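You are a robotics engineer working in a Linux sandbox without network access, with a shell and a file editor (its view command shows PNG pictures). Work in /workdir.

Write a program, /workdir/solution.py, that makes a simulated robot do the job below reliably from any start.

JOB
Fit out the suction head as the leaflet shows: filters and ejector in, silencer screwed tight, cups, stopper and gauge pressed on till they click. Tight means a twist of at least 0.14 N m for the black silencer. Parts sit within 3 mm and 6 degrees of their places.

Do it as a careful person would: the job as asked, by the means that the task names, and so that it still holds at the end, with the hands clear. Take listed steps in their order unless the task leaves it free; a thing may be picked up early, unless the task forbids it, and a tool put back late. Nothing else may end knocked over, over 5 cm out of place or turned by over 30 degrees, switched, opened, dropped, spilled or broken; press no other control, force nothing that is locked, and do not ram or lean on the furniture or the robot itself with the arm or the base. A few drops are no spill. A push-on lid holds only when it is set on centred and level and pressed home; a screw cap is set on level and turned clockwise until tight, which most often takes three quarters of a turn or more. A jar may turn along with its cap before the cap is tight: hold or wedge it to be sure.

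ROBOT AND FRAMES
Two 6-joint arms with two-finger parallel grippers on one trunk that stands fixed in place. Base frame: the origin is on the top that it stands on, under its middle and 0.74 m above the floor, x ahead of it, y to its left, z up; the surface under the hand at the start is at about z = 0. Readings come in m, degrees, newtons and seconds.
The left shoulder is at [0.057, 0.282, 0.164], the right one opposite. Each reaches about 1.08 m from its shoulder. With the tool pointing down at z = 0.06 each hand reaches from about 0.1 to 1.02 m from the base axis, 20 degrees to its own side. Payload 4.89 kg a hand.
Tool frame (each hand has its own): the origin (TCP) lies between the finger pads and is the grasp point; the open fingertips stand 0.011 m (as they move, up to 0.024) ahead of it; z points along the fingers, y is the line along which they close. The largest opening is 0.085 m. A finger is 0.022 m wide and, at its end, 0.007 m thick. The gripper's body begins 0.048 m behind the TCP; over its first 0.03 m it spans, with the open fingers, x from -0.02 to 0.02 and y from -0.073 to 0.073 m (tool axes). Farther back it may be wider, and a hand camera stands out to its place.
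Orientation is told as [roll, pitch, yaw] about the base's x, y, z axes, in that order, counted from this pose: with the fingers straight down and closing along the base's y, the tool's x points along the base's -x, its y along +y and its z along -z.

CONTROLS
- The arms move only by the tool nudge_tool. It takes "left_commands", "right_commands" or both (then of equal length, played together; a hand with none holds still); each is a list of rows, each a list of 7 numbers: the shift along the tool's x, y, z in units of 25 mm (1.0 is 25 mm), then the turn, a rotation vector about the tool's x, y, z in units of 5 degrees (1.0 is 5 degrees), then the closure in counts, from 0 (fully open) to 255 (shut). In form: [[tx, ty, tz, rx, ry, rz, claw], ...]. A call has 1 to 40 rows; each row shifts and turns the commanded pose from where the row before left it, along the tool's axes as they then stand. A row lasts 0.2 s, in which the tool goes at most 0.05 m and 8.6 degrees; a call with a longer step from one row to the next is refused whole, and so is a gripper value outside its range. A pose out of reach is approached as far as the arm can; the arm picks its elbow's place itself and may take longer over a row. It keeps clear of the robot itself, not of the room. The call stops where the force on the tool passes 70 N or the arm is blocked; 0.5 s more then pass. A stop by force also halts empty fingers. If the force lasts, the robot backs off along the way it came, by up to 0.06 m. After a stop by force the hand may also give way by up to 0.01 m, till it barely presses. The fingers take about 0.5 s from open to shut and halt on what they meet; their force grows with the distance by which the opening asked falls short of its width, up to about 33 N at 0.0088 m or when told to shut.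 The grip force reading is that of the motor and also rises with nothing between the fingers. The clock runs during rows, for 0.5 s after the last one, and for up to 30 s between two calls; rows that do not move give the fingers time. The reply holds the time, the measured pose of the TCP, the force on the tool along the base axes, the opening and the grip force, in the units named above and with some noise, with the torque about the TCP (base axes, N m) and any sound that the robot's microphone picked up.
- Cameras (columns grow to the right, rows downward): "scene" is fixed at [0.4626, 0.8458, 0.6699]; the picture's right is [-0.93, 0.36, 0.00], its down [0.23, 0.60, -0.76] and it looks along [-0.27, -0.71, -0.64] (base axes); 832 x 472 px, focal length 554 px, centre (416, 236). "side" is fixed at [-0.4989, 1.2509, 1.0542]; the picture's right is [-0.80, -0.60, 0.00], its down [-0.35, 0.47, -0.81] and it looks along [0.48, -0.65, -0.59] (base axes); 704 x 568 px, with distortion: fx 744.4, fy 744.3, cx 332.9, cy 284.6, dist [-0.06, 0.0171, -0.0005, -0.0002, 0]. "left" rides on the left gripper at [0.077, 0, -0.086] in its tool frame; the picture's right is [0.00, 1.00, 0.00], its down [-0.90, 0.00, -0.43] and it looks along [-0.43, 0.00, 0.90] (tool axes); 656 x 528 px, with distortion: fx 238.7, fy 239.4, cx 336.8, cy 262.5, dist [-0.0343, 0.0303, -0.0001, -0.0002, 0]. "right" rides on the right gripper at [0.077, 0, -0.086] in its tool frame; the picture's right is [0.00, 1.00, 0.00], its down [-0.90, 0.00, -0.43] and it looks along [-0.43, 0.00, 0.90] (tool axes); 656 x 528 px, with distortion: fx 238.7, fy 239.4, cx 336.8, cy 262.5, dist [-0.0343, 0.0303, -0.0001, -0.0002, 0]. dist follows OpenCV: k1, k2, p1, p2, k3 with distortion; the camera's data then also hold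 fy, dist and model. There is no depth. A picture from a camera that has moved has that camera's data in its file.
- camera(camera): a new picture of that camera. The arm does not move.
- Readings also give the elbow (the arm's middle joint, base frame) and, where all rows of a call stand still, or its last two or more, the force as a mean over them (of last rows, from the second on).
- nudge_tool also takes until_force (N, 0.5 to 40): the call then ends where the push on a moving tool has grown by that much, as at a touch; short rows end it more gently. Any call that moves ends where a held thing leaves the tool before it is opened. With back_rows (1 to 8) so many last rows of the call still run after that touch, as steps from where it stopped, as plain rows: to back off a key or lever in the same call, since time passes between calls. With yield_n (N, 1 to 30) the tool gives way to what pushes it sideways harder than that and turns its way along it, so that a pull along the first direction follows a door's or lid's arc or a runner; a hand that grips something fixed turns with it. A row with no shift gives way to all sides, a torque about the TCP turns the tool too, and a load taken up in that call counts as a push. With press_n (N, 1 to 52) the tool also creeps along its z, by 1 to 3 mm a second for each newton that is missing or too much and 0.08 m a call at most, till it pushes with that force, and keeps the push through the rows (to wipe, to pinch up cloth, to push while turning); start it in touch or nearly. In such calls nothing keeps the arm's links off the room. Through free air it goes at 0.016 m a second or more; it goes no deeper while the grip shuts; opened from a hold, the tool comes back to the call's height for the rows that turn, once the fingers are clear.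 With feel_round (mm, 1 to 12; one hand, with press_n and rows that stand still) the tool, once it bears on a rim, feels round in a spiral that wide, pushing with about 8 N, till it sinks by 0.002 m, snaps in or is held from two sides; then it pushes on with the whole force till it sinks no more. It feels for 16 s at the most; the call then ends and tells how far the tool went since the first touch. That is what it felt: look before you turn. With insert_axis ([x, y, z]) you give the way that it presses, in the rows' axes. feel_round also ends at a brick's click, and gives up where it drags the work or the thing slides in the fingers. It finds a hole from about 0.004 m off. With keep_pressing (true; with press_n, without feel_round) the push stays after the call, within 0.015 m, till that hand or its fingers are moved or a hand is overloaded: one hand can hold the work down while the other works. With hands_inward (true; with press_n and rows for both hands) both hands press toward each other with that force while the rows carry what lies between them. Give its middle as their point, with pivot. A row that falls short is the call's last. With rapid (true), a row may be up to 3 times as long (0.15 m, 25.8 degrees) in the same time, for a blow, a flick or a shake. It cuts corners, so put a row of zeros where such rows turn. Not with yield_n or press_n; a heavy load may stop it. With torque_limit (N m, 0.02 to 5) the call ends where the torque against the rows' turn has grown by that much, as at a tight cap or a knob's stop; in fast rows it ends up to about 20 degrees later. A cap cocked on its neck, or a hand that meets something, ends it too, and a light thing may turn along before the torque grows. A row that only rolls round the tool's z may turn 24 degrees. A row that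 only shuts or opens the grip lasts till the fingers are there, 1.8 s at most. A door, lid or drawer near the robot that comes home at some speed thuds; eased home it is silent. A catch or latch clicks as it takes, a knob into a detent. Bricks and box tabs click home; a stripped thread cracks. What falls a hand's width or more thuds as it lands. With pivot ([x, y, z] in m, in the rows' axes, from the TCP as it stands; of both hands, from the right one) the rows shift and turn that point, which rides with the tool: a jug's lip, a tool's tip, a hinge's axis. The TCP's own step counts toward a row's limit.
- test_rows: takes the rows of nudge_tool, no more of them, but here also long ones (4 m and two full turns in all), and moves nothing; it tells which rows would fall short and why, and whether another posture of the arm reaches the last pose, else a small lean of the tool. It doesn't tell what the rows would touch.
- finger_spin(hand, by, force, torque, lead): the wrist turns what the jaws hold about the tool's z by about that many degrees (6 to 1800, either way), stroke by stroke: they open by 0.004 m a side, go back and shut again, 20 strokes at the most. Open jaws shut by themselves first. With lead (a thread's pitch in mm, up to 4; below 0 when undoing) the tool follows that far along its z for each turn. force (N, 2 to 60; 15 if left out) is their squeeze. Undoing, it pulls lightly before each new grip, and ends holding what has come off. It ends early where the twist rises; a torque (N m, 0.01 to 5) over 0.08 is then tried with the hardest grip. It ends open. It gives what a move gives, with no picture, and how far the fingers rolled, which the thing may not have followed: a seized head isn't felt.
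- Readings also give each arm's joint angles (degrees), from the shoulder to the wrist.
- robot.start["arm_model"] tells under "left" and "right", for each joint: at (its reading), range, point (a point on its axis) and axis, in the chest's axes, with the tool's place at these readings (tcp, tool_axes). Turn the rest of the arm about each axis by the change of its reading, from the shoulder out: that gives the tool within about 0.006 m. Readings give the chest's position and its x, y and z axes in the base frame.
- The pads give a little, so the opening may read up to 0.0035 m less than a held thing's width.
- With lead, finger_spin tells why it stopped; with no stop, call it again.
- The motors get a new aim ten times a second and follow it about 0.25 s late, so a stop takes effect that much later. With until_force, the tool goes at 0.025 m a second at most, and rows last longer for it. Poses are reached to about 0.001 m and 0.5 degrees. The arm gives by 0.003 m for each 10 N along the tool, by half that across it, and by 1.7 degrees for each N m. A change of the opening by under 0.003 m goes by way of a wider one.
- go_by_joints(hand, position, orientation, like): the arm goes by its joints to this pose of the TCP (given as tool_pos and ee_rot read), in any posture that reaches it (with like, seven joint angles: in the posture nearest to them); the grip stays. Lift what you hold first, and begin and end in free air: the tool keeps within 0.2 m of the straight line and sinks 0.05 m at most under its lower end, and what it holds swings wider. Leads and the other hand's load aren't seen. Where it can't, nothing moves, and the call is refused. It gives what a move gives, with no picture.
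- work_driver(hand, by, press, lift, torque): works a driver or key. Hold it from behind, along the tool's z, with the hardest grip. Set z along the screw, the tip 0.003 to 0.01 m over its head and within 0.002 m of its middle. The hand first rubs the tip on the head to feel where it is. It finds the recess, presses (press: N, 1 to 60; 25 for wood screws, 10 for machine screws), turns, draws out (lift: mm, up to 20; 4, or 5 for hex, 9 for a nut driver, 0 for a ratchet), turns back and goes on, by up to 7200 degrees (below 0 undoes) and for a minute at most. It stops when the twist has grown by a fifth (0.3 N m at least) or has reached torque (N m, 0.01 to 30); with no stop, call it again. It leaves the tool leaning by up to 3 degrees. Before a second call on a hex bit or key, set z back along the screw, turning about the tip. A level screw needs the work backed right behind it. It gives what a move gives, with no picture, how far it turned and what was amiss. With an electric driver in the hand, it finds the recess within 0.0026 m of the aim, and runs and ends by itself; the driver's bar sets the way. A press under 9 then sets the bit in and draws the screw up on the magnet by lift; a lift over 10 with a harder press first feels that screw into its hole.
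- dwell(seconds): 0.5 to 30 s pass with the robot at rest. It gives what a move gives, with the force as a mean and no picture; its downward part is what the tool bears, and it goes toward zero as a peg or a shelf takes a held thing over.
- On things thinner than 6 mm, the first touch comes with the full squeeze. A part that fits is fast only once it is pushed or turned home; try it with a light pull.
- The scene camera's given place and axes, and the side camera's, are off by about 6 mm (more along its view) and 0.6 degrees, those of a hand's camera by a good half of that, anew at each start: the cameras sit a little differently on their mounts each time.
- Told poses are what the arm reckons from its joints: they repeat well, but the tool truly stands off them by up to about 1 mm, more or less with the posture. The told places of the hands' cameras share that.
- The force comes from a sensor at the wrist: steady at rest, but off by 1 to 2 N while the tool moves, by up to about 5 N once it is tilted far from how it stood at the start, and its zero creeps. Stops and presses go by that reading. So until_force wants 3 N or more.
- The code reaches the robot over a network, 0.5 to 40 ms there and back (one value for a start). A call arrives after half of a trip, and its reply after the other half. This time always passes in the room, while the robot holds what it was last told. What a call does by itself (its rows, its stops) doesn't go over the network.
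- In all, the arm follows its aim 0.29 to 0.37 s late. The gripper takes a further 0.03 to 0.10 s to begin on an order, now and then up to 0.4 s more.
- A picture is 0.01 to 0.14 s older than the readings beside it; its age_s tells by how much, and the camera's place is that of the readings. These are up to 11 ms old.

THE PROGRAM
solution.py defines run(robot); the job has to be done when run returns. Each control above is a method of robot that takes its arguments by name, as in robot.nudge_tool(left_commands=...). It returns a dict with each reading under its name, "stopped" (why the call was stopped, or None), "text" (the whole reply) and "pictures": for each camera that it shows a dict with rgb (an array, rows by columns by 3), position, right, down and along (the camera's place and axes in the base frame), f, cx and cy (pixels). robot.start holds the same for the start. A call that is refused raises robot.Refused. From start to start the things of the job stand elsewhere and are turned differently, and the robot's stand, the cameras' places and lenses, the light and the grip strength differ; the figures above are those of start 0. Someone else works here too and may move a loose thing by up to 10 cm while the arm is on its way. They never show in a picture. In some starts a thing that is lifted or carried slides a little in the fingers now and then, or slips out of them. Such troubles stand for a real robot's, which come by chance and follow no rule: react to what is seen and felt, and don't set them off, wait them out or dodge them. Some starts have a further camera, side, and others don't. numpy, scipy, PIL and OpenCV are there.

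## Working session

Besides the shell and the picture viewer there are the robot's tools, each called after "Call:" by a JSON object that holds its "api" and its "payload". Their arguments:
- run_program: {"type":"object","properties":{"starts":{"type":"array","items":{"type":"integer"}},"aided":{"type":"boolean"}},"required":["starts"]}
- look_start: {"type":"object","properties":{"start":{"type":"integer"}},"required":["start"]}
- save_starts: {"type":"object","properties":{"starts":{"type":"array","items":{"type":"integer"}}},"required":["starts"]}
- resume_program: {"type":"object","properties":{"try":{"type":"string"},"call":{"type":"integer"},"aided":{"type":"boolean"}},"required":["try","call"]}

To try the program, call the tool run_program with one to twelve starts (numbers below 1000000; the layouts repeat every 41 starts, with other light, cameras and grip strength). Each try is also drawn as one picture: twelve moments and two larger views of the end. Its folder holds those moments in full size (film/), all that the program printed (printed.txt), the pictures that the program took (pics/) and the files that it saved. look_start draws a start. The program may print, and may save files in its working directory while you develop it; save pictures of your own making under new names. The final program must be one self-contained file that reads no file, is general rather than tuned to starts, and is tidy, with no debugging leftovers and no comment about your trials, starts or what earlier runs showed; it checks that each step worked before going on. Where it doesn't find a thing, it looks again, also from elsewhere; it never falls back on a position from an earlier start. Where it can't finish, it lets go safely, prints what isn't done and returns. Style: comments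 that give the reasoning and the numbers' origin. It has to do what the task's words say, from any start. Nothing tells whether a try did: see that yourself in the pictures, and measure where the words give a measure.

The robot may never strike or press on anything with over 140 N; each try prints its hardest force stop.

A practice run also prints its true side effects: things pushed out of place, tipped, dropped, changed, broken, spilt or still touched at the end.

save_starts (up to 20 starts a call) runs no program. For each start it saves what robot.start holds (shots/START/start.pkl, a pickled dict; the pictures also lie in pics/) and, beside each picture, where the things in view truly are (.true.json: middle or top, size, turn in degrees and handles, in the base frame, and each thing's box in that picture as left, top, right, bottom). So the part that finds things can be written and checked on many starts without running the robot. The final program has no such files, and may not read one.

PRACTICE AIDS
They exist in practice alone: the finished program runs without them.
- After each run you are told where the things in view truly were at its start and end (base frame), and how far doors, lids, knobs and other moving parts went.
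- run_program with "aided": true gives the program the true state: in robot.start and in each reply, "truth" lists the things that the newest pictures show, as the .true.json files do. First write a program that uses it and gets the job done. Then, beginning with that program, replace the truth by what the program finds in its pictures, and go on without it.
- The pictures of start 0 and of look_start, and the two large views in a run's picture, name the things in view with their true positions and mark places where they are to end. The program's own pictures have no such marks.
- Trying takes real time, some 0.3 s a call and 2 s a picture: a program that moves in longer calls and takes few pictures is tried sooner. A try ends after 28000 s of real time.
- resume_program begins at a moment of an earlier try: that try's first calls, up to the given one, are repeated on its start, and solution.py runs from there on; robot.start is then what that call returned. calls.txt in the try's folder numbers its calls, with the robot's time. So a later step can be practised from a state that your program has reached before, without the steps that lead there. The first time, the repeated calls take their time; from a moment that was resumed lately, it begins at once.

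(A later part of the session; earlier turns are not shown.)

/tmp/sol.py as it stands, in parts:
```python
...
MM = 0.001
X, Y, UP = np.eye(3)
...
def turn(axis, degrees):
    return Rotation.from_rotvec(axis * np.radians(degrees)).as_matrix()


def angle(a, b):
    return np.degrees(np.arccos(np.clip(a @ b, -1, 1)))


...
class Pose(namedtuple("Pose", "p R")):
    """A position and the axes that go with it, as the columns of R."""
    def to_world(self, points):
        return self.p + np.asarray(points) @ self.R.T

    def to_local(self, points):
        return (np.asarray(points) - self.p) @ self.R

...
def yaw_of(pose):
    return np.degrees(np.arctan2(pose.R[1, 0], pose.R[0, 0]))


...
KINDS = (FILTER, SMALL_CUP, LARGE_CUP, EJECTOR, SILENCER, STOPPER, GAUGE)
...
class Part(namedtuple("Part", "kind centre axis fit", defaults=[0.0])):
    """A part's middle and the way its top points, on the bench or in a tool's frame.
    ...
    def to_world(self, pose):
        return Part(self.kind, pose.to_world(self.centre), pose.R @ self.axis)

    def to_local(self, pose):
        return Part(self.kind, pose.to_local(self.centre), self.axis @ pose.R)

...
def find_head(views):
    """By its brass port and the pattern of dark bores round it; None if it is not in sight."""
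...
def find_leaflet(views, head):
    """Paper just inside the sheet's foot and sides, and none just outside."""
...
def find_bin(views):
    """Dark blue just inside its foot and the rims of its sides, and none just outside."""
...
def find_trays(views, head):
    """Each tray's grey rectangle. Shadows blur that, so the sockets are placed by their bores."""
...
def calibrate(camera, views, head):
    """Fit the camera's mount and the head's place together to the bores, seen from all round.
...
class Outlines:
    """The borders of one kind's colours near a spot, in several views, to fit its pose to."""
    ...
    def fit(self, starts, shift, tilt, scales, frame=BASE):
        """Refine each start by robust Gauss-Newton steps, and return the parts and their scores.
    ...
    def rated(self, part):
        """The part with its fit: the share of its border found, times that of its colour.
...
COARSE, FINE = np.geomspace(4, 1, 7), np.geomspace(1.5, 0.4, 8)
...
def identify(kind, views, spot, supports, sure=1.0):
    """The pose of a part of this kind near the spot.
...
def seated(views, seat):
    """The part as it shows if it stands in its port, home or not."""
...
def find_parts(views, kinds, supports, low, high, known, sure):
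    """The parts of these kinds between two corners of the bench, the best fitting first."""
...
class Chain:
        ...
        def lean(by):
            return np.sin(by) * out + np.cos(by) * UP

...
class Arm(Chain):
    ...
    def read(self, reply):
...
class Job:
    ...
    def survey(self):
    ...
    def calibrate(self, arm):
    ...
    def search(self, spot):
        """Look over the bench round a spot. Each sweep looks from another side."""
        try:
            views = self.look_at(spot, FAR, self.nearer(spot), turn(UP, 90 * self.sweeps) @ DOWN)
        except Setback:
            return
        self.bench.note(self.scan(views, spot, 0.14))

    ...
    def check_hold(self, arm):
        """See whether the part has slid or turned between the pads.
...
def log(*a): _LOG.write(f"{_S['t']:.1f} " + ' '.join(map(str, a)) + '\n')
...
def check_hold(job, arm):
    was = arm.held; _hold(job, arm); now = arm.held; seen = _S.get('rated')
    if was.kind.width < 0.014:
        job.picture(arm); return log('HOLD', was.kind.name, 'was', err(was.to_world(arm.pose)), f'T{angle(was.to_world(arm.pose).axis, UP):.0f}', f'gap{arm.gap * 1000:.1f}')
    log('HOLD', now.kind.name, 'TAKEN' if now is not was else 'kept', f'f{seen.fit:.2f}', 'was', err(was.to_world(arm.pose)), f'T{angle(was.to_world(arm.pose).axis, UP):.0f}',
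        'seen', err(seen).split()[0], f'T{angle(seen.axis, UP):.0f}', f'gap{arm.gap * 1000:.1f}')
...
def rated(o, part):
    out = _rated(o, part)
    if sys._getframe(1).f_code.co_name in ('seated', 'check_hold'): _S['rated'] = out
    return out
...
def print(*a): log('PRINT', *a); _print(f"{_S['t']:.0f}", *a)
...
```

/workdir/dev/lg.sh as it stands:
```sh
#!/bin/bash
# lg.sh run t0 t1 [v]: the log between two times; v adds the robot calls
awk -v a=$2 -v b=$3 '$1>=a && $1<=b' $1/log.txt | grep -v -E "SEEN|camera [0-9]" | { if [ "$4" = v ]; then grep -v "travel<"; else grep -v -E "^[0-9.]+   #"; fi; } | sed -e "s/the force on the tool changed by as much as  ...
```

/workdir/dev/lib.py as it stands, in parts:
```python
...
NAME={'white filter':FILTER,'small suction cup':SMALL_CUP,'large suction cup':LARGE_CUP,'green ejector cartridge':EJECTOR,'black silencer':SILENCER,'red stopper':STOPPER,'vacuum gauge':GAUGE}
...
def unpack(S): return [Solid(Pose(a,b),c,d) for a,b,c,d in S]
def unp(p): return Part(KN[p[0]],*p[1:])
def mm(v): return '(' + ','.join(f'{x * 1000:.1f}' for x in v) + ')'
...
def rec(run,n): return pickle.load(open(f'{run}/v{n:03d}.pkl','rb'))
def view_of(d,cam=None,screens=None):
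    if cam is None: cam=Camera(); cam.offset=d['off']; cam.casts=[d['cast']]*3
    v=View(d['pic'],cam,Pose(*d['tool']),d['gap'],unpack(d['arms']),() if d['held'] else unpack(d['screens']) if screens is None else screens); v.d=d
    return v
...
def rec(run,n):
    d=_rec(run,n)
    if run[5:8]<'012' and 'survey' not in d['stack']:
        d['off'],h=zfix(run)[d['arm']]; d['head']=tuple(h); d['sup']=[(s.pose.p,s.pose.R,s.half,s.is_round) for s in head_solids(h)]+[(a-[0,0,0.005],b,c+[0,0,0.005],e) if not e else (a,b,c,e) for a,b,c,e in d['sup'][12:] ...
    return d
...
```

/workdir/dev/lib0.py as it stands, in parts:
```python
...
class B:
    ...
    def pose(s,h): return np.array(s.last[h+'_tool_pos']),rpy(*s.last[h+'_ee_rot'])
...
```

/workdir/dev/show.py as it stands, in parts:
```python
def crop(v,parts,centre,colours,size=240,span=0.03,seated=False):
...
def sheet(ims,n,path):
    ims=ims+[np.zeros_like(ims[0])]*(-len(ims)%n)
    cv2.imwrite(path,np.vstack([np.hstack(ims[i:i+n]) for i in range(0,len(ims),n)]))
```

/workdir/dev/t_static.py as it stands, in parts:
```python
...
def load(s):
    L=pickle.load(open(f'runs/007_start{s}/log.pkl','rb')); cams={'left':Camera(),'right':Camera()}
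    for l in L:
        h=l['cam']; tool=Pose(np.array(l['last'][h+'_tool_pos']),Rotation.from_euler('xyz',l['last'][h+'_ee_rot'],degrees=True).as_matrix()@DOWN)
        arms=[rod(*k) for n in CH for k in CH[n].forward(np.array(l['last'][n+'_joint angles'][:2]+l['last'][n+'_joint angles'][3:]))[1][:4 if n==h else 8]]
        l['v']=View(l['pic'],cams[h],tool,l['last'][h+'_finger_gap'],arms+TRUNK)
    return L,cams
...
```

```bash
cd /workdir; W=170 dev/lg.sh runs/018_start14 455 560; echo; W=170 dev/lg.sh runs/018_start1 380 720; echo; grep -h "OTHER\|SHOVE\|TEST" runs/018_*/log.txt | cut -c1-250
```

```text
456.2 SITS True 5 1 small cup (257.4,204.9,56.9) T1 h-129 f0.97 vs seat (0.3,0.0,-0.9) seat err(0.0,-0.2,-0.2) trueT0
456.2 CAND small cup (218.3,443.9,16.8) T0 h0 f0.77
463.3 INSP small cup (218.9,444.3,16.8) T0 h0 f0.50 err(-0.1,0.3,-0.2) trueT0
463.3 PLAN left fit cost1.9 lean-30 hold(3.3,0.0,21.8) play14 tilt30 goal 6
475.1 PRINT Setback: the left arm was stopped on its way.
481.8 CAND small cup (212.7,486.5,12.3) T86 h-159 f0.65
489.2 INSP small cup (212.7,486.6,12.3) T86 h-158 f0.69 err(-0.3,0.6,0.3) trueT86
489.2 PLAN left turn cost1.2 lean-105 hold(6.5,0.0,19.2) play14 tilt19 goal small cup (440.0,180.0,12.3) T86 h0 f0.00
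513.9 HOLD small cup kept f0.38 was err(0.6,-0.2,0.4) trueT86 T86 seen err(0.3,-0.4,-0.1) T86 gap26.4
522.8 CAND small cup (440.0,180.0,12.3) T86 h0 f1.00
527.8 INSP small cup (438.9,179.9,12.3) T86 h1 f0.68 err(-0.1,-0.1,0.3) trueT86
527.8 PLAN left fit cost4.4 lean-60 hold(5.8,0.0,24.3) play14 tilt26 goal 6
555.9 HOLD small cup kept f0.00 was err(0.2,-0.5,-0.3) trueT1 T0 seen err(0.2,-0.5,-0.3) T0 gap26.1

388.5 CAND small cup (420.0,160.0,12.3) T86 h0 f1.00
393.7 INSP small cup (420.1,160.1,12.3) T86 h-2 f0.67 err(1.1,0.1,0.3) trueT86
393.7 PLAN left fit cost4.4 lean-60 hold(5.8,0.0,22.8) play14 tilt26 goal 5
416.3 HOLD small cup kept f0.00 was err(-0.7,-0.2,1.2) trueT1 T0 seen err(-0.7,-0.2,1.2) T0 gap26.4
427.6 SITS True 5 1 small cup (257.7,104.6,57.7) T1 h39 f0.75 vs seat (-0.1,-0.3,-0.1) seat err(0.9,-0.1,-0.2) trueT0
427.6 CAND small cup (226.1,304.4,16.8) T0 h0 f0.65
433.1 INSP small cup (225.9,304.7,16.8) T0 h0 f0.59 err(0.9,-0.3,-0.2) trueT0
433.1 PLAN left fit cost0.8 lean-15 hold(1.7,0.0,22.5) play14 tilt15 goal 6
445.7 PRINT Setback: the left arm was stopped on its way.
451.3 CAND small cup (246.9,246.0,12.3) T86 h151 f0.82
457.7 INSP small cup (247.0,246.5,12.3) T86 h152 f0.69 err(1.0,0.5,0.3) trueT86
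457.7 PLAN left turn cost2.5 lean90 hold(-6.7,0.0,21.0) play14 tilt4 goal small cup (240.0,260.0,12.3) T86 h0 f0.00
473.8 HOLD small cup kept f0.53 was err(-0.1,-0.1,0.2) trueT86 T86 seen err(-0.4,-0.2,-0.0) T87 gap26.9
482.8 CAND small cup (240.0,260.0,12.3) T86 h0 f1.00
489.5 INSP small cup (240.3,263.2,12.3) T86 h0 f0.72 err(0.3,0.2,0.3) trueT86
489.5 PLAN left fit cost4.3 lean-45 hold(4.7,0.0,25.7) play14 tilt41 goal 6
504.7 HOLD small cup kept f0.83 was err(0.4,0.1,0.8) trueT1 T0 seen err(0.3,-0.4,0.7) T1 gap26.9
514.5 SITS True 6 1 small cup (314.0,104.6,57.6) T0 h149 f0.61 vs seat (0.1,-0.2,-0.2) seat err(0.9,-0.2,-0.2) trueT0
514.5 CAND large cup (392.6,88.7,16.8) T0 h0 f0.66
518.9 INSP large cup (393.0,88.2,16.8) T0 h0 f0.88 err(1.0,-0.8,-0.2) trueT0
518.9 PLAN left fit cost0.4 lean0 hold(0.0,0.0,22.0) play14 tilt0 goal 3
533.6 HOLD large cup kept f0.91 was err(1.1,-0.3,0.3) trueT0 T0 seen err(1.3,-0.6,-0.0) T0 gap34.0
542.6 SITS True 3 1 large cup (257.6,45.5,57.9) T0 h34 f0.96 vs seat (-0.1,-0.4,0.1) seat err(0.7,-0.1,-0.2) trueT0
542.6 CAND large cup (216.8,428.1,16.8) T0 h0 f0.83
550.9 INSP large cup (216.6,428.3,16.8) T0 h0 f0.81 err(0.6,0.3,-0.2) trueT0
550.9 PLAN left fit cost1.9 lean-30 hold(3.3,0.0,21.1) play14 tilt30 goal 4
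564.0 PRINT Setback: the left arm was stopped on its way.
570.9 CAND large cup (280.6,347.7,16.8) T180 h117 f0.80
578.0 INSP large cup (280.8,347.7,16.8) T180 h0 f0.74 err(0.8,-0.3,-0.2) trueT180
578.0 PLAN left free cost1.6 lean-165 hold(1.7,0.0,13.8) play14 tilt15 goal large cup (280.8,347.7,16.8) T180 h0 f0.74
590.8 HOLD large cup kept f0.91 was err(0.5,0.7,-0.2) trueT180 T180 seen err(0.6,0.3,-0.4) T180 gap32.8
600.0 CAND large cup (340.0,480.0,16.9) T180 h44 f1.00
603.9 INSP large cup (340.0,479.5,16.8) T180 h92 f0.84 err(1.0,0.5,-0.2) trueT180
603.9 PLAN left turn cost4.8 lean-120 hold(1.8,0.0,16.9) play14 tilt60 goal large cup (340.0,480.0,27.9) T115 h0 f0.00
620.9 PRINT Setback: the left arm was stopped on its way.
625.8 CAND large cup (339.7,424.5,16.4) T87 h-85 f0.72
632.7 INSP large cup (340.1,424.6,16.4) T87 h-85 f0.66 err(1.1,-0.4,0.4) trueT85
632.7 PLAN left turn cost2.1 lean-90 hold(-0.3,0.0,20.3) play14 tilt3 goal large cup (340.0,480.0,16.4) T87 h0 f0.00
649.1 HOLD large cup kept f0.85 was err(0.3,0.9,-0.5) trueT86 T87 seen err(1.5,0.2,-1.1) T87 gap32.8
658.4 CAND large cup (340.0,480.0,16.4) T87 h0 f1.00
662.0 INSP large cup (340.3,479.8,16.4) T87 h0 f0.70 err(0.3,0.8,0.4) trueT85
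662.0 PLAN left fit cost3.6 lean-45 hold(4.7,0.0,22.0) play14 tilt42 goal 4
676.6 HOLD large cup kept f0.94 was err(-0.3,0.9,0.9) trueT3 T0 seen err(1.2,0.2,0.4) T1 gap34.0
687.7 SITS True 4 1 large cup (313.8,45.2,57.6) T0 h-30 f0.97 vs seat (0.0,-0.6,-0.2) seat err(0.7,-0.2,-0.2) trueT0
687.7 CAND large cup (476.3,365.7,16.8) T0 h0 f0.83
692.6 INSP large cup (477.0,365.6,16.8) T0 h0 f0.85 err(1.0,-0.4,-0.2) trueT0
692.6 PLAN left fit cost0.3 lean0 hold(0.0,0.0,22.0) play14 tilt0 goal 7
705.5 HOLD large cup kept f0.96 was err(0.8,0.3,0.5) trueT1 T0 seen err(1.1,-0.1,-0.2) T0 gap34.0
714.0 SITS True 7 1 large cup (257.8,163.3,57.9) T0 h-66 f0.97 vs seat (-0.1,-0.6,0.1) seat err(1.0,-0.2,-0.2) trueT0
714.0 CAND large cup (468.1,427.4,16.4) T87 h-40 f0.72
718.9 INSP large cup (467.8,427.5,16.4) T87 h-40 f0.65 err(0.8,0.5,0.4) trueT85
718.9 PLAN left fit cost4.2 lean-60 hold(5.8,0.0,22.1) play14 tilt27 goal 8

132.8 PLAN right free OTHER gauge (409.8,-162.3,16.5) T0 h0 f0.47 cost0.5 lean0 hold(0.0,0.0,23.2) play14 tilt0 goal gauge (409.8,-162.3,16.5) T0 h0 f0.47
566.2 PLAN right free OTHER gauge (297.0,-253.5,22.5) T0 h0 f0.49 cost0.8 lean0 hold(0.0,0.0,26.7) play14 tilt0 goal gauge (297.0,-253.5,22.5) T0 h0 f0.49
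```

```bash
cd /workdir; cat > dev/slips.py <<'E'
import re,glob,sys,numpy as np,collections
tot=collections.Counter()
for f in sorted(glob.glob('runs/01[3-9]_*/log.txt')+glob.glob('runs/02*_*/log.txt')):
    plan=kind=None; n=0; out=[]
    for l in open(f):
        if ' INSP ' in l: kind=l.split('INSP ')[1].split(' (')[0]
        if ' PLAN ' in l and 'lean' in l:
            plan=re.search(r'lean(-?\d+).*tilt(\d+)',l).groups(); n+=1; t0=float(l.split()[0])
        if 'set_fingers<grip' in l: tg=float(l.split()[0]); tot['tilted' if plan[0] not in('0','-0') else 'straight']+=1
        if 'left the tool' in l: out.append(f"DROP#{n} {kind} lean{plan[0]} tilt{plan[1]} +{float(l.split()[0])-tg:.1f}s {l.split()[2][:12]}")
        m=re.search(r'HOLD .* was err\(([^)]*)\) trueT(\d+) T(\d+)',l)
        if m:
            e=np.array(m.group(1).split(','),float)
            if np.linalg.norm(e)>3.5 or abs(int(m.group(2))-int(m.group(3)))>6: out.append(f"slid#{n} {kind} lean{plan[0]} {e} T{m.group(2)}/{m.group(3)}"+(' TAKEN' if 'TAKEN' in l else ''))
    if out: print(f[5:-8],n,'; '.join(out))
print(tot)
E
python3 dev/slips.py
```

```text
Traceback (most recent call last):
  File "/workdir/dev/slips.py", line 8, in <module>
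    plan=re.search(r'lean(-?\d+).*tilt(\d+)',l).groups(); n+=1; t0=float(l.split()[0])
         ^^^^^^^^^^^^^^^^^^^^^^^^^^^^^^^^^^^^^^^^^^^^^
AttributeError: 'NoneType' object has no attribute 'groups'
```

```bash
cd /workdir; sed -i "s/if ' PLAN ' in l and 'lean' in l:/if ' PLAN ' in l and re.search(r'lean(-?\\\\d+).*tilt',l):/" dev/slips.py; sed -i "s/plan=kind=None/plan=('0','0'); kind=None/" dev/slips.py; python3 dev/slips.py
```

```text
013_start9 0 DROP#0 filter lean0 tilt0 +2.3s slide<fit_on
016_start17 27 slid#18 stopper lean60 [-1.5 -4.8 -0.1] T0/0 TAKEN
017_start14 8 DROP#8 small cup lean-30 tilt30 +4.5s travel<go<br
017_start29 26 slid#13 large cup lean-45 [-1.7 -0.3  4.8] T2/0 TAKEN; slid#15 ejector lean60 [-0.1  0.3  0.7] T179/0; DROP#19 ejector lean0 tilt0 +4.2s travel<go<br; DROP#20 ejector lean-105 tilt15 +4.0s travel<go<br
018_start1 23 DROP#9 small cup lean-15 tilt15 +4.6s travel<go<br; DROP#13 large cup lean-30 tilt30 +4.1s travel<go<br; DROP#15 large cup lean-120 tilt60 +7.3s travel<go<br
018_start14 20 slid#7 small cup lean0 [ 1.7  0.1 12.5] T0/0 TAKEN; DROP#8 small cup lean-30 tilt30 +3.9s travel<go<br
018_start2 18 slid#8 small cup lean0 [-1.7 -3.9 12.7] T13/0; slid#8 small cup lean0 [-0.2 -3.7 12.5] T14/0 TAKEN
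Counter({'straight': 359, 'tilted': 117})
```

```bash
cd /workdir; export OMP_NUM_THREADS=1; grep -B1 "386.5 HOLD" runs/018_start2/log.txt | head -1; cat > /tmp/d.py <<'E'
exec(open('dev/lib.py').read())
ims=[]
for run,t0 in (('runs/018_start2',386.5),('runs/018_start2',426.8),('runs/018_start14',None)):
    for n in range(30,120):
        if not os.path.exists(f'{run}/v{n:03d}.pkl'): break
        d=rec(run,n)
        if 'check_hold' not in d['stack'] or d['held'][0]!='small cup': continue
        if t0 and abs(d['t']-t0)>0.2: continue
        v=view_of(d); held=unp(d['held']).to_world(v.tool)
        t=min([t for t in d['truth'] if NAME.get(t['name']) is held.kind],key=lambda t:np.linalg.norm(t['centre']-held.centre))
        o=Outlines(held.kind,[v],held.centre,12*MM); print(run,n,'true local',mm(v.tool.to_local(np.array(t['centre']))),'held',mm(d['held'][1]),t['tilt'],'base',o.fit([held],0.4*MM,1,FINE,v.tool)[1][0])
        best=None
        for sl in ((0,0,0),(0,0,5),(0,0,11),(4,0,11),(-4,0,11)):
            for lean in (0,-15,15):
                P,s=o.fit([Part(held.kind,held.centre+v.tool.R@sl*MM,turn(v.tool.R[:,1],lean)@held.axis)],np.array([1,.3,1])*MM,(10,1),np.r_[COARSE[3:],FINE],v.tool)
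                p=o.rated(P[0]); 
                if best is None or s[0]>best[0]: best=(s[0],p)
                if t0: print('  ',sl,lean,f'{s[0]:.0f} f{p.fit:.2f}',mm(v.tool.to_local(p.centre)),f'{angle(p.axis,UP):.0f}')
        ims.append(crop(v,[held,best[1]],held.centre,['orange'],300,0.04))
        if not t0 and len(ims)>2: break
sheet(ims,4,'/tmp/a.png')
E
python3 /tmp/d.py
```

```text
386.5   #279 camera 64
runs/018_start2 64 true local (1.6,4.0,34.9) held (-0.1,-0.0,22.2) 13 base 11.712060847855838
   (0, 0, 0) 0 11 f0.08 (-0.5,0.5,22.4) 1
   (0, 0, 0) -15 49 f0.42 (2.2,1.0,24.6) 32
   (0, 0, 0) 15 15 f0.08 (0.4,0.6,23.0) 22
   (0, 0, 5) 0 48 f0.39 (2.8,1.2,29.7) 14
   (0, 0, 5) -15 48 f0.42 (1.2,1.1,28.6) 24
   (0, 0, 5) 15 15 f0.09 (0.2,-0.1,27.1) 43
   (0, 0, 11) 0 46 f0.36 (1.2,1.5,33.3) 6
   (0, 0, 11) -15 45 f0.35 (0.1,1.3,33.4) 12
   (0, 0, 11) 15 40 f0.31 (2.0,1.5,33.3) 2
   (4, 0, 11) 0 76 f0.57 (3.2,3.6,31.4) 8
   (4, 0, 11) -15 50 f0.36 (3.0,1.9,31.7) 3
   (4, 0, 11) 15 56 f0.40 (3.3,2.5,31.7) 3
   (-4, 0, 11) 0 43 f0.41 (-2.7,1.1,34.7) 19
   (-4, 0, 11) -15 44 f0.42 (-3.1,1.1,34.3) 22
   (-4, 0, 11) 15 25 f0.21 (-1.2,1.0,36.0) 2
runs/018_start2 65 true local (1.6,3.2,34.7) held (-0.1,-0.0,22.2) 14 base 16.043008268596843
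   (0, 0, 0) 0 15 f0.09 (-0.7,0.5,22.1) 1
   (0, 0, 0) -15 53 f0.42 (2.8,0.9,24.5) 30
   (0, 0, 0) 15 18 f0.09 (0.2,0.6,22.9) 18
   (0, 0, 5) 0 52 f0.41 (2.7,1.2,29.8) 13
   (0, 0, 5) -15 50 f0.44 (1.3,1.0,28.5) 24
   (0, 0, 5) 15 28 f0.17 (1.3,0.1,27.6) 49
   (0, 0, 11) 0 90 f0.73 (1.5,3.8,33.3) 9
   (0, 0, 11) -15 50 f0.38 (0.0,1.3,33.6) 10
   (0, 0, 11) 15 50 f0.36 (2.0,1.9,33.2) 1
   (4, 0, 11) 0 87 f0.72 (2.5,3.9,31.8) 9
   (4, 0, 11) -15 86 f0.71 (2.6,3.9,31.8) 9
   (4, 0, 11) 15 84 f0.70 (2.5,3.8,32.0) 9
   (-4, 0, 11) 0 47 f0.43 (-2.7,1.1,34.8) 18
   (-4, 0, 11) -15 47 f0.45 (-3.1,1.0,34.3) 21
   (-4, 0, 11) 15 10 f0.06 (-3.6,-0.0,33.4) 21
runs/018_start14 76 true local (1.7,-0.0,35.0) held (-0.1,-0.0,22.5) 0 base 18.07459984616354
```

View /tmp/a.png

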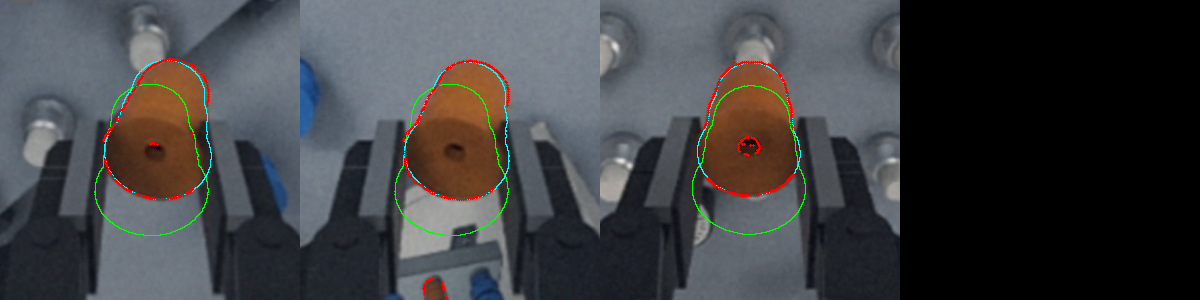

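```bash
cd /workdir; export OMP_NUM_THREADS=1; grep -h "PRINT Setback" runs/01[3678]_*/log.txt | sed 's/^[0-9.]* //' | sort | uniq -c | sort -rn; grep "did not close" runs/01[3678]_*/log.txt | cut -c1-100; cat > /tmp/d.py <<'E'
exec(open('dev/lib.py').read())
# things that changed place between consecutive pictures without being the handled part
for run in sorted(glob.glob('runs/01[3678]_*')):
    seen={}; out=[]
    for n in range(400):
        if not os.path.exists(f'{run}/v{n:03d}.pkl'): break
        d=rec(run,n)
        for t in d['truth'] or []:
            if t['name'] not in NAME:
                c=np.array(t['centre']); 
                if t['name'] in seen and np.linalg.norm(seen[t['name']]-c)>0.003: out.append(f"{t['name']} t{d['t']:.0f} by {mm(c-seen[t['name']])}")
                seen[t['name']]=c
    if out: print(run,out[:5])
print(list(seen))
E
python3 /tmp/d.py
```

```text
     39 PRINT Setback: there is no way to grip that filter.
     16 PRINT Setback: there is no way to get at that small cup.
     12 PRINT Setback: there is no way to grip that gauge.
      8 PRINT Setback: there is no way to grip that stopper.
      8 PRINT Setback: the fingers did not close on the filter.
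      6 PRINT Setback: the right arm found no clear way.
      5 PRINT Setback: the left arm was stopped on its way.
      4 PRINT Setback: there is no place to look from.
      3 PRINT Setback: the right arm was stopped on its way.
      2 PRINT Setback: the fingers met something beside the filter.
      1 PRINT Setback: there is no way to get at that filter.
      1 PRINT Setback: the small cup did not find its way in.
      1 PRINT Setback: the fingers met something beside the stopper.
      1 PRINT Setback: the fingers met something beside the silencer.
      1 PRINT Setback: the fingers did not close on the silencer.
      1 PRINT Setback: the fingers could not get down to the part.
      1 PRINT Setback: the filter does not sit in its place.
      1 PRINT Setback: the ejector cannot be put there as it is held.
runs/013_start15/log.txt:1164.3 PRINT Setback: the fingers did not close on the filter.
runs/013_start15/log.txt:1185.3 PRINT Setback: the fingers did not close on the filter.
runs/013_start17/log.txt:155.9 PRINT Setback: the fingers did not close on the filter.
runs/013_start17/log.txt:670.4 PRINT Setback: the fingers did not close on the filter.
runs/013_start17/log.txt:788.6 PRINT Setback: the fingers did not close on the filter.
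runs/013_start17/log.txt:851.4 PRINT Setback: the fingers did not close on the filter.
runs/013_start3/log.txt:1393.6 PRINT Setback: the fingers did not close on the filter.
runs/013_start8/log.txt:354.3 PRINT Setback: the fingers did not close on the filter.
runs/017_start7/log.txt:841.5 PRINT Setback: the fingers did not close on the silencer.
[]
```

```bash
cd /workdir; export OMP_NUM_THREADS=1; cat > dev/t_blank.py <<'E'
"no part of the seeing may crash on a blank, black, white or noisy picture"
exec(open('dev/lib.py').read())
import warnings; warnings.simplefilter('error')
rng=np.random.default_rng(0)
for name in ('grey','black','white','noise','green'):
    V=[]
    for n in (62,63):
        d=rec('runs/018_start2',n); sh=d['pic']['rgb'].shape
        d['pic']['rgb']={'grey':np.full(sh,120),'black':np.zeros(sh),'white':np.full(sh,255),'noise':rng.integers(0,255,sh),'green':np.ones(sh)*[40,160,60]}[name].astype(np.uint8)
        V.append(view_of(d))
    sup=unpack(d['sup']); spot=np.array([0.184,0.257,0.017]); t0=time.time()
    for k in KINDS:
        identify(k,V,spot,sup); seated(V,Part(k,spot,UP))
        arm=type('A',(),{})(); arm.held=Part(k,np.array([0,0,0.02]),-UP); arm.pose=V[0].tool
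        Job.check_hold(type('J',(),{'picture':lambda s,a:V[0]})(),arm)
    P=find_parts(V,KINDS,sup,spot[:2]-.06,spot[:2]+.06,[],0.55); h=Pose(*d['head'])
    print(name,len(P),find_head(V),len(find_leaflet(V,h)),len(find_bin(V)),len(find_trays(V,h)),calibrate(V[0].camera,V,h),round(time.time()-t0),flush=True)
E
python3 dev/t_blank.py 2>&1 | tail -20
```

```text
Exception ignored in: <_io.FileIO name='runs/018_start2/v062.pkl' mode='rb' closefd=True>
Traceback (most recent call last):
  File "<string>", line 10, in rec
ResourceWarning: unclosed file <_io.BufferedReader name='runs/018_start2/v062.pkl'>
Exception ignored in: <_io.FileIO name='runs/018_start2/v063.pkl' mode='rb' closefd=True>
Traceback (most recent call last):
  File "<string>", line 10, in rec
ResourceWarning: unclosed file <_io.BufferedReader name='runs/018_start2/v063.pkl'>
noise 0 Pose(p=array([0.6199, 0.3461, 0.    ]), R=array([[ 0.99580493,  0.09150162,  0.        ],
       [-0.09150162,  0.99580493,  0.        ],
       [ 0.        ,  0.        ,  1.        ]])) 0 0 0 None 2
Exception ignored in: <_io.FileIO name='runs/018_start2/v062.pkl' mode='rb' closefd=True>
Traceback (most recent call last):
  File "<string>", line 10, in rec
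ResourceWarning: unclosed file <_io.BufferedReader name='runs/018_start2/v062.pkl'>
Exception ignored in: <_io.FileIO name='runs/018_start2/v063.pkl' mode='rb' closefd=True>
Traceback (most recent call last):
  File "<string>", line 10, in rec
ResourceWarning: unclosed file <_io.BufferedReader name='runs/018_start2/v063.pkl'>
green 0 None 0 0 0 None 1
```

```bash
cd /workdir; export OMP_NUM_THREADS=1; cat > /tmp/d.py <<'E'
exec(open('dev/lib.py').read())
for run in ('runs/018_start1','runs/018_start11'):
    S=pickle.load(open(run+'/survey.pkl','rb'))
    for s in unpack(S['sup'])[12:]+unpack(S['screens'])[2:]:
        if not s.is_round: print(run,mm(s.pose.p),mm(s.half),round(yaw_of(s.pose)))
    names={}
    for n in range(400):
        if not os.path.exists(f'{run}/v{n:03d}.pkl'): break
        d=rec(run,n)
        for t in d['truth'] or []:
            if t['name'] not in NAME: names.setdefault((t['name'],tuple(t['centre']),t['yaw']),[]).append(round(d['t']))
    for k,v in names.items(): print('  ',k,v[0],v[-1],len(v))
E
python3 /tmp/d.py; ls runs/018_start1 | grep -v "^v[0-9]"; W=150 dev/lg.sh runs/018_start1 100 392; W=150 dev/lg.sh runs/018_start11 100 800 | grep -v "HOLD\|SITS"
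```

```text
runs/018_start1 (355.0,-234.7,-2.0) (80.5,102.5,8.0) 0
runs/018_start1 (369.2,311.0,-2.0) (62.0,89.5,8.0) -3
runs/018_start1 (710.7,87.4,61.1) (126.0,214.0,165.9) 3
runs/018_start1 (598.8,-490.7,64.0) (118.0,72.0,64.0) 0
runs/018_start11 (353.0,-283.0,-2.0) (80.5,102.5,8.0) 0
runs/018_start11 (328.3,315.5,-2.0) (62.0,89.5,8.0) -12
runs/018_start11 (717.3,59.5,61.1) (126.0,214.0,165.9) 1
runs/018_start11 (593.5,-531.0,64.0) (118.0,72.0,64.0) 0
calls.txt
film
film.png
log.txt
pics
printed.txt
solution.py
survey.pkl
131.9 INSP filter (460.7,-23.2,12.2) T0 h0 f0.49 err(0.7,-0.2,0.3) trueT0
131.9 PLAN right fit cost2.4 lean0 hold(0.0,0.0,28.0) play14 tilt0 goal 3
144.0 HOLD filter was err(0.8,-0.0,0.2) trueT0 T0 gap12.4
155.5 SITS True 3 2 filter (257.7,45.4,51.1) T1 h-80 f0.66 vs seat (0.0,0.1,-0.2) seat err(0.7,-0.7,0.3) trueT0
155.5 CAND filter (478.9,-194.7,12.2) T0 h0 f0.50
160.8 INSP filter (478.8,-194.5,12.2) T0 h0 f0.43 err(-0.2,-0.5,0.3) trueT0
160.8 PLAN right fit cost2.3 lean0 hold(0.0,0.0,28.0) play14 tilt0 goal 4
174.8 HOLD filter was err(-0.2,0.4,0.6) trueT1 T0 gap12.1
185.6 SITS True 4 2 filter (313.7,45.2,50.7) T1 h130 f0.70 vs seat (-0.0,-0.0,-0.6) seat err(0.7,-0.7,0.3) trueT0
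185.6 CAND filter (464.9,131.7,12.2) T0 h0 f0.41
195.1 INSP filter (464.7,132.5,12.2) T0 h0 f0.50 err(0.7,0.5,0.3) trueT0
195.1 PLAN left fit cost2.2 lean0 hold(0.0,0.0,28.0) play14 tilt0 goal 5
207.4 HOLD filter was err(0.9,-0.6,0.2) trueT1 T0 gap12.4
218.4 SITS True 5 2 filter (258.0,105.0,51.8) T0 h-8 f0.70 vs seat (0.1,0.0,0.6) seat err(0.9,-0.1,0.2) trueT0
218.4 CAND filter (476.0,-357.6,12.2) T0 h0 f0.64
226.7 INSP filter (476.6,-357.2,12.2) T0 h0 f0.58 err(0.6,-0.2,0.3) trueT0
226.7 PLAN right fit cost2.6 lean0 hold(0.0,0.0,28.0) play14 tilt0 goal 6
244.2 HOLD filter was err(0.2,0.0,0.4) trueT1 T0 gap12.1
255.3 SITS True 6 2 filter (314.1,104.1,50.8) T2 h70 f0.62 vs seat (0.3,-0.2,-0.5) seat err(-0.2,-0.7,0.3) trueT0
255.3 CAND filter (425.3,-411.5,12.2) T0 h0 f0.82
261.3 INSP filter (425.7,-411.4,12.2) T0 h0 f0.61 err(-0.3,-0.4,0.3) trueT0
261.3 PLAN right fit cost3.3 lean0 hold(-4.0,0.0,28.0) play14 tilt0 goal 7
280.1 HOLD filter was err(-0.2,0.6,-1.2) trueT0 T0 gap12.1
298.8 SITS True 7 2 filter (257.2,163.3,51.2) T2 h102 f0.56 vs seat (-0.7,0.0,-0.0) seat err(1.9,-0.8,0.3) trueT0
298.8 CAND filter (597.6,-207.7,12.2) T0 h0 f0.35
306.3 CAND filter (598.2,-207.6,12.2) T0 h0 f0.25
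310.2 INSP filter (597.9,-207.5,12.2) T0 h0 f0.31 err(-0.1,-1.5,0.3) trueT0
310.2 PLAN right fit cost2.6 lean0 hold(0.0,0.0,28.0) play14 tilt0 goal 8
325.6 HOLD filter was err(-0.0,-0.2,-0.2) trueT1 T0 gap12.4
342.9 SITS True 8 2 filter (313.6,163.0,50.5) T1 h52 f0.66 vs seat (-0.3,-0.2,-0.7) seat err(0.9,0.2,0.3) trueT0
342.9 CAND small cup (272.7,226.8,12.3) T86 h-172 f0.56
353.1 INSP small cup (272.7,226.4,12.3) T86 h-170 f0.61 err(0.7,0.4,0.3) trueT86
353.1 PLAN left turn cost2.3 lean-90 hold(6.7,0.0,21.0) play7 tilt4 goal small cup (420.0,160.0,12.3) T86 h0 f0.00
379.3 HOLD small cup kept f0.32 was err(0.8,-0.3,0.2) trueT86 T86 seen err(1.4,-0.4,0.8) T86 gap26.4
388.5 CAND small cup (420.0,160.0,12.3) T86 h0 f1.00
132.8 INSP filter (380.3,-168.1,5.9) T80 h100 f0.72 err(0.3,0.9,-0.1) trueT80
132.8 PLAN right free OTHER gauge (409.8,-162.3,16.5) T0 h0 f0.47 cost0.5 lean0 hold(0.0,0.0,23.2) play14 tilt0 goal gauge (409.8,-162.3,16.5) T0 h0 f
171.9 CAND filter (380.3,-168.1,5.9) T80 h100 f0.72
176.6 INSP filter (380.1,-168.2,6.3) T80 h100 f0.59 err(0.1,0.8,0.3) trueT80
176.6 PLAN right free cost2.0 lean-75 hold(6.3,0.0,24.7) play14 tilt5 goal filter (380.1,-168.2,6.3) T80 h100 f0.59
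210.6 CAND filter (480.0,-180.0,6.1) T90 h0 f1.00
215.0 INSP filter (478.8,-179.3,6.1) T90 h0 f0.75 err(-0.2,0.7,0.1) trueT90
215.0 PLAN right turn cost2.9 lean-90 hold(6.5,0.0,21.5) play14 tilt0 goal filter (480.0,-180.0,6.1) T90 h90 f0.00
247.5 CAND filter (480.0,-180.0,6.1) T90 h90 f1.00
250.7 INSP filter (478.4,-178.4,6.1) T90 h91 f0.58 err(-0.6,1.6,0.1) trueT90
250.7 PLAN right turn cost9.7 lean-45 hold(-2.4,0.0,26.1) play7 tilt45 goal filter (480.0,-180.0,12.2) T0 h0 f0.00
281.4 CAND filter (480.0,-180.0,12.2) T0 h0 f1.00
286.1 INSP filter (479.3,-178.7,12.2) T0 h0 f0.49 err(-0.7,0.3,0.3) trueT0
286.1 PLAN right fit cost2.3 lean0 hold(0.0,0.0,28.0) play14 tilt0 goal 3
315.0 CAND filter (280.2,-249.4,18.3) T0 h0 f0.69
320.4 INSP filter (280.6,-249.1,18.3) T0 h0 f0.80 err(-0.4,0.9,0.3) trueT0
320.4 PLAN right fit cost2.2 lean0 hold(0.0,0.0,28.0) play14 tilt0 goal 4
351.9 CAND filter (345.4,-5.9,12.2) T0 h0 f0.42
356.8 INSP filter (345.7,-5.7,12.2) T0 h0 f0.58 err(-0.3,1.3,0.3) trueT0
356.8 PLAN right fit cost2.7 lean0 hold(4.0,0.0,28.0) play14 tilt0 goal 5
399.4 CAND filter (410.2,-33.3,12.2) T0 h0 f0.48
404.1 INSP filter (409.9,-32.9,12.2) T0 h0 f0.67 err(-0.1,1.1,0.3) trueT0
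404.1 PLAN right fit cost2.4 lean0 hold(0.0,0.0,28.0) play14 tilt0 goal 6
430.5 CAND filter (215.7,-360.0,12.2) T0 h0 f0.65
436.8 INSP filter (216.6,-360.1,12.2) T0 h0 f0.60 err(-0.4,0.9,0.3) trueT0
436.8 PLAN right fit cost5.6 lean30 hold(0.8,0.0,27.1) play14 tilt30 goal 7
471.9 CAND filter (472.1,7.8,12.2) T0 h0 f0.35
476.5 INSP filter (471.7,8.0,12.2) T0 h0 f0.45 err(-1.3,1.0,0.3) trueT0
476.5 PLAN right fit cost2.5 lean0 hold(0.0,0.0,28.0) play14 tilt0 goal 8
501.6 CAND small cup (431.2,133.1,16.8) T0 h0 f0.94
511.9 INSP small cup (430.1,132.6,16.8) T0 h0 f0.78 err(0.1,0.6,-0.2) trueT0
511.9 PLAN left fit cost0.4 lean0 hold(0.0,0.0,22.7) play14 tilt0 goal 5
531.3 CAND small cup (465.0,251.6,16.8) T0 h0 f0.76
535.9 INSP small cup (464.9,252.3,16.8) T0 h0 f0.64 err(-0.1,0.3,-0.2) trueT0
535.9 PLAN left fit cost0.4 lean0 hold(0.0,0.0,22.7) play14 tilt0 goal 6
556.8 CAND large cup (385.6,70.2,16.8) T0 h0 f0.83
560.6 INSP large cup (385.8,69.8,16.8) T0 h0 f0.87 err(-0.2,-0.2,-0.2) trueT0
560.6 PLAN left fit cost0.5 lean0 hold(0.0,0.0,22.0) play14 tilt0 goal 3
582.6 CAND large cup (219.1,14.0,15.7) T0 h0 f0.70
586.4 INSP large cup (219.5,14.1,17.5) T0 h0 f0.73 err(-0.5,0.1,0.5) trueT1
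586.4 PLAN left fit cost1.1 lean-15 hold(1.7,0.0,21.8) play14 tilt15 goal 4
612.9 CAND large cup (102.5,106.5,16.8) T0 h0 f0.93
616.8 INSP large cup (103.1,105.7,16.8) T0 h0 f0.76 err(-0.9,0.7,-0.2) trueT0
616.8 PLAN left fit cost0.3 lean0 hold(0.0,0.0,22.0) play14 tilt0 goal 7
636.7 CAND large cup (323.4,260.3,22.8) T0 h0 f0.88
640.7 INSP large cup (323.0,260.5,22.8) T0 h0 f0.80 err(-1.0,0.5,-0.2) trueT0
640.7 PLAN left fit cost0.3 lean0 hold(0.0,0.0,22.0) play14 tilt0 goal 8
665.8 CAND ejector (176.9,-363.6,18.0) T0 h0 f0.56
675.3 INSP ejector (176.7,-363.6,18.0) T0 h0 f0.86 err(-0.3,1.4,0.0) trueT0
675.3 PLAN right fit cost2.9 lean-30 hold(8.2,0.0,28.9) play14 tilt30 goal 2
705.7 CAND silencer (568.2,-240.1,19.0) T0 h0 f1.00
710.6 INSP silencer (568.8,-239.9,19.0) T0 h0 f0.99 err(-0.2,1.1,0.0) trueT0
710.6 PLAN right fit cost0.5 lean0 hold(0.0,0.0,23.9) play14 tilt0 goal 2
```

```bash
cd /workdir; export OMP_NUM_THREADS=1; cat > dev/t_moved.py <<'E'
"parts that show up at a new place while nothing of their kind has been handled"
exec(open('dev/lib.py').read())
import json
for run in sorted(sum([glob.glob(a) for a in sys.argv[1:]],[])):
    s=int(run.split('start')[1])%41; known=[]
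    for f in glob.glob(f'shots/{s}/pics/*.true.json'):
        known+=[(t['name'],np.array(t['centre'])) for t in json.load(open(f))['things']]
    grips=[]; kind=None
    for l in open(run+'/log.txt'):
        if ' INSP ' in l: kind=l.split('INSP ')[1].split(' (')[0]
        if 'OTHER' in l: kind=l.split('OTHER ')[1].split(' (')[0]
        if '<grip' in l or '<shove' in l: grips.append((float(l.split()[0]),kind))
    out=[]
    for n in range(400):
        if not os.path.exists(f'{run}/v{n:03d}.pkl'): break
        d=rec(run,n)
        for t in d['truth'] or []:
            if t['name'] not in NAME: continue
            c=np.array(t['centre'])
            if not any(a==t['name'] and np.linalg.norm(b-c)<0.006 for a,b in known):
                if c[2]<0.045 and not any(k==NAME[t['name']].name and d['t']-45<g<d['t'] for g,k in grips): out.append(f"{NAME[t['name']].name} t{d['t']:.0f} {mm(c)} T{t['tilt']}")
                known.append((t['name'],c))
    print(run[5:],out)
E
python3 dev/t_moved.py 'runs/01[678]_*' | grep -v "\[\]"
```

```text
016_start17 ['stopper t1028 (375.0,-318.0,19.0) T180', 'gauge t1028 (385.0,-211.0,20.0) T92', 'gauge t1316 (379.0,-210.0,20.0) T92']
016_start20 ['small cup t643 (88.0,118.0,17.0) T1']
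017_start13 ['large cup t195 (425.0,117.0,17.0) T0']
017_start18 ['large cup t491 (435.0,145.0,19.0) T16', 'large cup t493 (432.0,160.0,17.0) T0']
018_start2 ['small cup t435 (426.0,65.0,17.0) T0']
```

```bash
cd /workdir; for a in "016_start20 600 700" "017_start13 170 215" "017_start18 470 560" "016_start17 1000 1060"; do set -- $a; echo == $1; W=160 dev/lg.sh runs/$1 $2 $3; done; python3 - <<'E'
import json,glob
for s,name in ((20,'small'),(13,'large'),(18,'large'),(17,'stopper'),(17,'gauge')):
    print(s,{(tuple(t['centre']),t['tilt']) for f in glob.glob(f'/workdir/shots/{s}/pics/*.true.json') for t in json.load(open(f))['things'] if name in t['name']})
E
```

```text
== 016_start20
600.0 CAND filter (238.7,-330.5,12.2) T0 h0 f0.29
611.1 INSP filter (239.2,-330.8,12.2) T0 h0 f0.43 err(-0.8,-0.8,0.3) trueT0
611.1 PLAN right fit cost3.6 lean15 hold(2.3,0.0,27.8) play14 tilt15 goal 8
629.6 HOLD filter was err(-1.1,-0.5,0.3) trueT0 T0 gap12.0
640.9 SITS True 8 2 filter (311.7,-37.1,50.9) T0 h-157 f0.63 vs seat (-0.5,-0.0,-0.4) seat err(-0.9,-1.1,0.2) trueT0
640.9 CAND small cup (151.7,3.8,16.8) T0 h0 f0.64
644.9 INSP small cup (151.5,4.0,16.8) T0 h0 f0.69 err(-0.5,-1.0,-0.2) trueT0
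644.9 PLAN right fit cost0.4 lean0 hold(0.0,0.0,22.7) play14 tilt0 goal 5
656.5 HOLD small cup kept f0.54 was err(-1.2,-1.1,0.6) trueT1 T0 seen err(-0.0,-0.1,-2.0) T5 gap26.4
664.9 SITS True 5 1 small cup (256.1,-96.1,57.3) T0 h-79 f0.76 vs seat (0.1,-0.2,-0.5) seat err(-1.0,-0.9,-0.2) trueT0
664.9 CAND small cup (142.3,71.6,16.8) T0 h0 f0.05
669.3 CAND small cup (88.4,115.9,16.8) T0 h0 f0.38
680.4 INSP small cup (89.9,116.2,16.8) T0 h0 f0.62 err(0.9,-0.8,-0.2) trueT0
680.4 PLAN left fit cost0.5 lean0 hold(0.0,0.0,22.7) play14 tilt0 goal 6
692.1 HOLD small cup kept f0.82 was err(1.1,-1.1,0.5) trueT0 T0 seen err(1.3,-2.2,-0.6) T2 gap26.4
== 017_start13
173.8 INSP filter (384.2,205.4,12.2) T0 h0 f0.60 err(-0.8,0.4,0.3) trueT0
173.8 PLAN left fit cost2.1 lean0 hold(0.0,0.0,28.0) play14 tilt0 goal 4
194.7 HOLD filter was err(-0.4,0.7,0.3) trueT1 T0 gap12.4
205.7 SITS True 4 2 filter (312.6,146.4,51.2) T0 h-128 f0.68 vs seat (0.1,0.0,-0.1) seat err(-0.6,0.4,0.3) trueT0
205.7 CAND filter (397.5,-110.7,18.3) T0 h0 f0.81
214.6 INSP filter (397.6,-111.1,18.8) T0 h0 f0.73 err(-1.4,-0.1,0.8) trueT0
214.6 PLAN right fit cost3.6 lean0 hold(-7.0,0.0,28.0) play14 tilt0 goal 5
== 017_start18
480.1 HOLD small cup kept f0.51 was err(-0.4,-0.1,-0.1) trueT0 T0 seen err(0.1,-0.3,-0.3) T5 gap26.5
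488.7 SITS True 6 1 small cup (312.7,55.6,58.0) T0 h80 f0.82 vs seat (-0.2,0.2,0.2) seat err(-0.1,0.5,-0.2) trueT0
488.7 CAND large cup (354.0,58.4,16.8) T0 h0 f0.59
492.9 INSP large cup (353.4,58.3,16.8) T0 h0 f0.67 err(0.4,0.3,-0.2) trueT0
492.9 PLAN left fit cost0.7 lean0 hold(0.0,0.0,22.0) play14 tilt0 goal 3
509.5 HOLD large cup kept f0.91 was err(-0.3,-0.2,0.2) trueT0 T0 seen err(0.2,0.2,0.0) T1 gap34.3
519.7 SITS True 3 1 large cup (256.8,-3.5,57.8) T0 h-13 f1.00 vs seat (-0.0,-0.1,0.0) seat err(-0.2,0.6,-0.2) trueT0
519.7 CAND large cup (353.4,-34.3,16.8) T0 h0 f0.64
524.5 INSP large cup (353.1,-34.2,16.8) T0 h0 f0.68 err(-0.9,0.8,-0.2) trueT0
524.5 PLAN left free cost7.2 lean15 hold(5.3,0.0,33.8) play14 tilt15 goal large cup (353.1,-34.2,16.8) T0 h0 f0.68
547.6 HOLD large cup kept f0.79 was err(-0.0,-0.6,0.5) trueT1 T0 seen err(0.5,-0.1,0.0) T0 gap34.3
556.2 CAND large cup (400.0,40.0,16.8) T0 h0 f1.00
559.5 INSP large cup (401.4,40.8,16.8) T0 h0 f0.86 err(0.4,-0.2,-0.2) trueT0
559.5 PLAN left fit cost0.5 lean0 hold(0.0,0.0,22.0) play14 tilt0 goal 4
== 016_start17
1007.2 SITS True 2 2 ejector (310.5,-111.6,54.0) T3 h25 f0.76 vs seat (-0.3,-0.4,-0.0) seat err(-0.2,0.9,0.0) trueT0
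1007.2 CAND silencer (345.9,-160.5,8.7) T87 h95 f0.38
1011.4 CAND silencer (344.6,50.5,4.7) T79 h-86 f0.38
1021.1 CAND silencer (214.2,-407.0,19.0) T0 h0 f0.95
1029.5 INSP silencer (214.1,-406.6,19.0) T0 h0 f0.87 err(0.1,1.4,0.0) trueT0
1029.5 PLAN right turn cost1.9 lean-30 hold(1.5,0.0,23.5) play14 tilt30 goal silencer (360.0,-500.0,19.0) T0 h0 f0.00
1043.7 HOLD silencer kept f0.86 was err(0.1,0.9,0.4) trueT1 T0 seen err(0.1,0.6,0.6) T2 gap28.7
1053.0 CAND silencer (360.0,-500.0,19.0) T0 h0 f1.00
1057.0 INSP silencer (360.0,-499.7,19.0) T0 h0 f0.47 err(-1.0,1.3,0.0) trueT0
1057.0 PLAN right fit cost0.3 lean0 hold(0.0,0.0,23.9) play14 tilt0 goal 2
20 {((0.152, 0.005, 0.017), 0), ((0.142, 0.072, 0.017), 0)}
13 {((0.358, 0.159, 0.017), 0), ((0.347, 0.616, 0.017), 0), ((0.269, 0.576, 0.017), 0), ((0.42, 0.333, 0.017), 0)}
18 {((0.429, 0.072, 0.017), 0), ((0.353, 0.058, 0.017), 0), ((0.354, -0.035, 0.017), 0), ((0.453, -0.015, 0.017), 0)}
17 {((0.383, -0.322, 0.019), 180)}
17 {((0.369, -0.284, 0.024), 12)}
```

```bash
cd /workdir; awk 'length>118 {print FILENAME":"FNR": "length": "$0}' src/*.py; python3 - <<'E'
import ast,re,glob
src=''.join(open(f).read() for f in sorted(glob.glob('/workdir/src/[a-z]_*.py')))
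t=ast.parse(src); names=set()
for n in ast.walk(t):
    if isinstance(n,(ast.FunctionDef,ast.ClassDef)): names.add(n.name)
    if isinstance(n,ast.Name) and isinstance(n.ctx,ast.Store): names.add(n.id)
    if isinstance(n,ast.Attribute) and isinstance(n.ctx,ast.Store): names.add(n.attr)
    if isinstance(n,ast.alias): names.add(n.asname or n.name)
    if isinstance(n,ast.arg): names.add(n.arg)
loads={n.id for n in ast.walk(t) if isinstance(n,ast.Name) and isinstance(n.ctx,ast.Load)}|{n.attr for n in ast.walk(t) if isinstance(n,ast.Attribute) and isinstance(n.ctx,ast.Load)}
print('unused',sorted(names-loads))
for f in ast.walk(t):
    if isinstance(f,ast.FunctionDef):
        L={n.id for n in ast.walk(f) if isinstance(n,ast.Name) and isinstance(n.ctx,ast.Load)}
        S={n.id for n in ast.walk(f) if isinstance(n,ast.Name) and isinstance(n.ctx,ast.Store)}|{a.arg for a in f.args.args}
        if S-L-{'_','self'}: print(f.name,S-L-{'_','self'})
E
```

```text
src/a_model.py:51: 123:     return UP * np.cos(np.radians(degrees)) + heading(np.degrees(np.arctan2(way[1], way[0]))) * np.sin(np.radians(degrees))
src/a_model.py:100: 119:         offsets = [q - half for q, half in zip((np.sqrt(x * x + y * y), z) if self.is_round else (x, y, z), self.half)]
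src/b_vision.py:259: 122:                          - vote(views, "white", lay(outside)).mean(1), [head.p[0] + 0.24, head.p[1], 0], [0.06, 0.22, 13])
src/b_vision.py:510: 120:         free, scores = outlines.fit([resting(kind, np.r_[spot[:2], level], axis) for axis in axes], 20 * MM, 60, COARSE)
src/b_vision.py:516: 119:         entries += leaders(free, scores * borne(free) * [0.85 if contact(part, supports)[1] else 0.5 for part in free])
src/c_arm.py:36: 119:                  (wrist - (WRIST + 0.055) * ahead, wrist, 0.042), (wrist - 0.055 * z, wrist + (HAND - 0.1) * z, 0.042)]
src/c_arm.py:259: 119:         return any(np.linalg.norm((pose.p - other.p) * [1, 1, 0.25]) < 0.03 and np.linalg.norm(twist(pose, other)) < 20
src/e_bench.py:86: 122:             options.append((abs(pitch) / 20 + angle(axes[:, 1], like[:, 1]) / 120 + extra / 0.04, axes, distance + extra))
src/e_bench.py:137: 119:             plans = (plan_move(source, self.site(resting(part.kind, spot + 5 * MM * UP, tilted(way, 115)), part), arms)
src/f_job.py:138: 120:         for find in (lambda: wall_solids(bench.head), lambda: find_leaflet(views, bench.head), lambda: find_bin(views)):
src/f_job.py:160: 122:         spots = grid(np.linspace(low[0] + 0.11, high[0] - 0.1, 3), np.linspace(low[1] + 0.11, high[1] - 0.11, 6), [0.015])
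unused ['_', '__call__', 'run']
```

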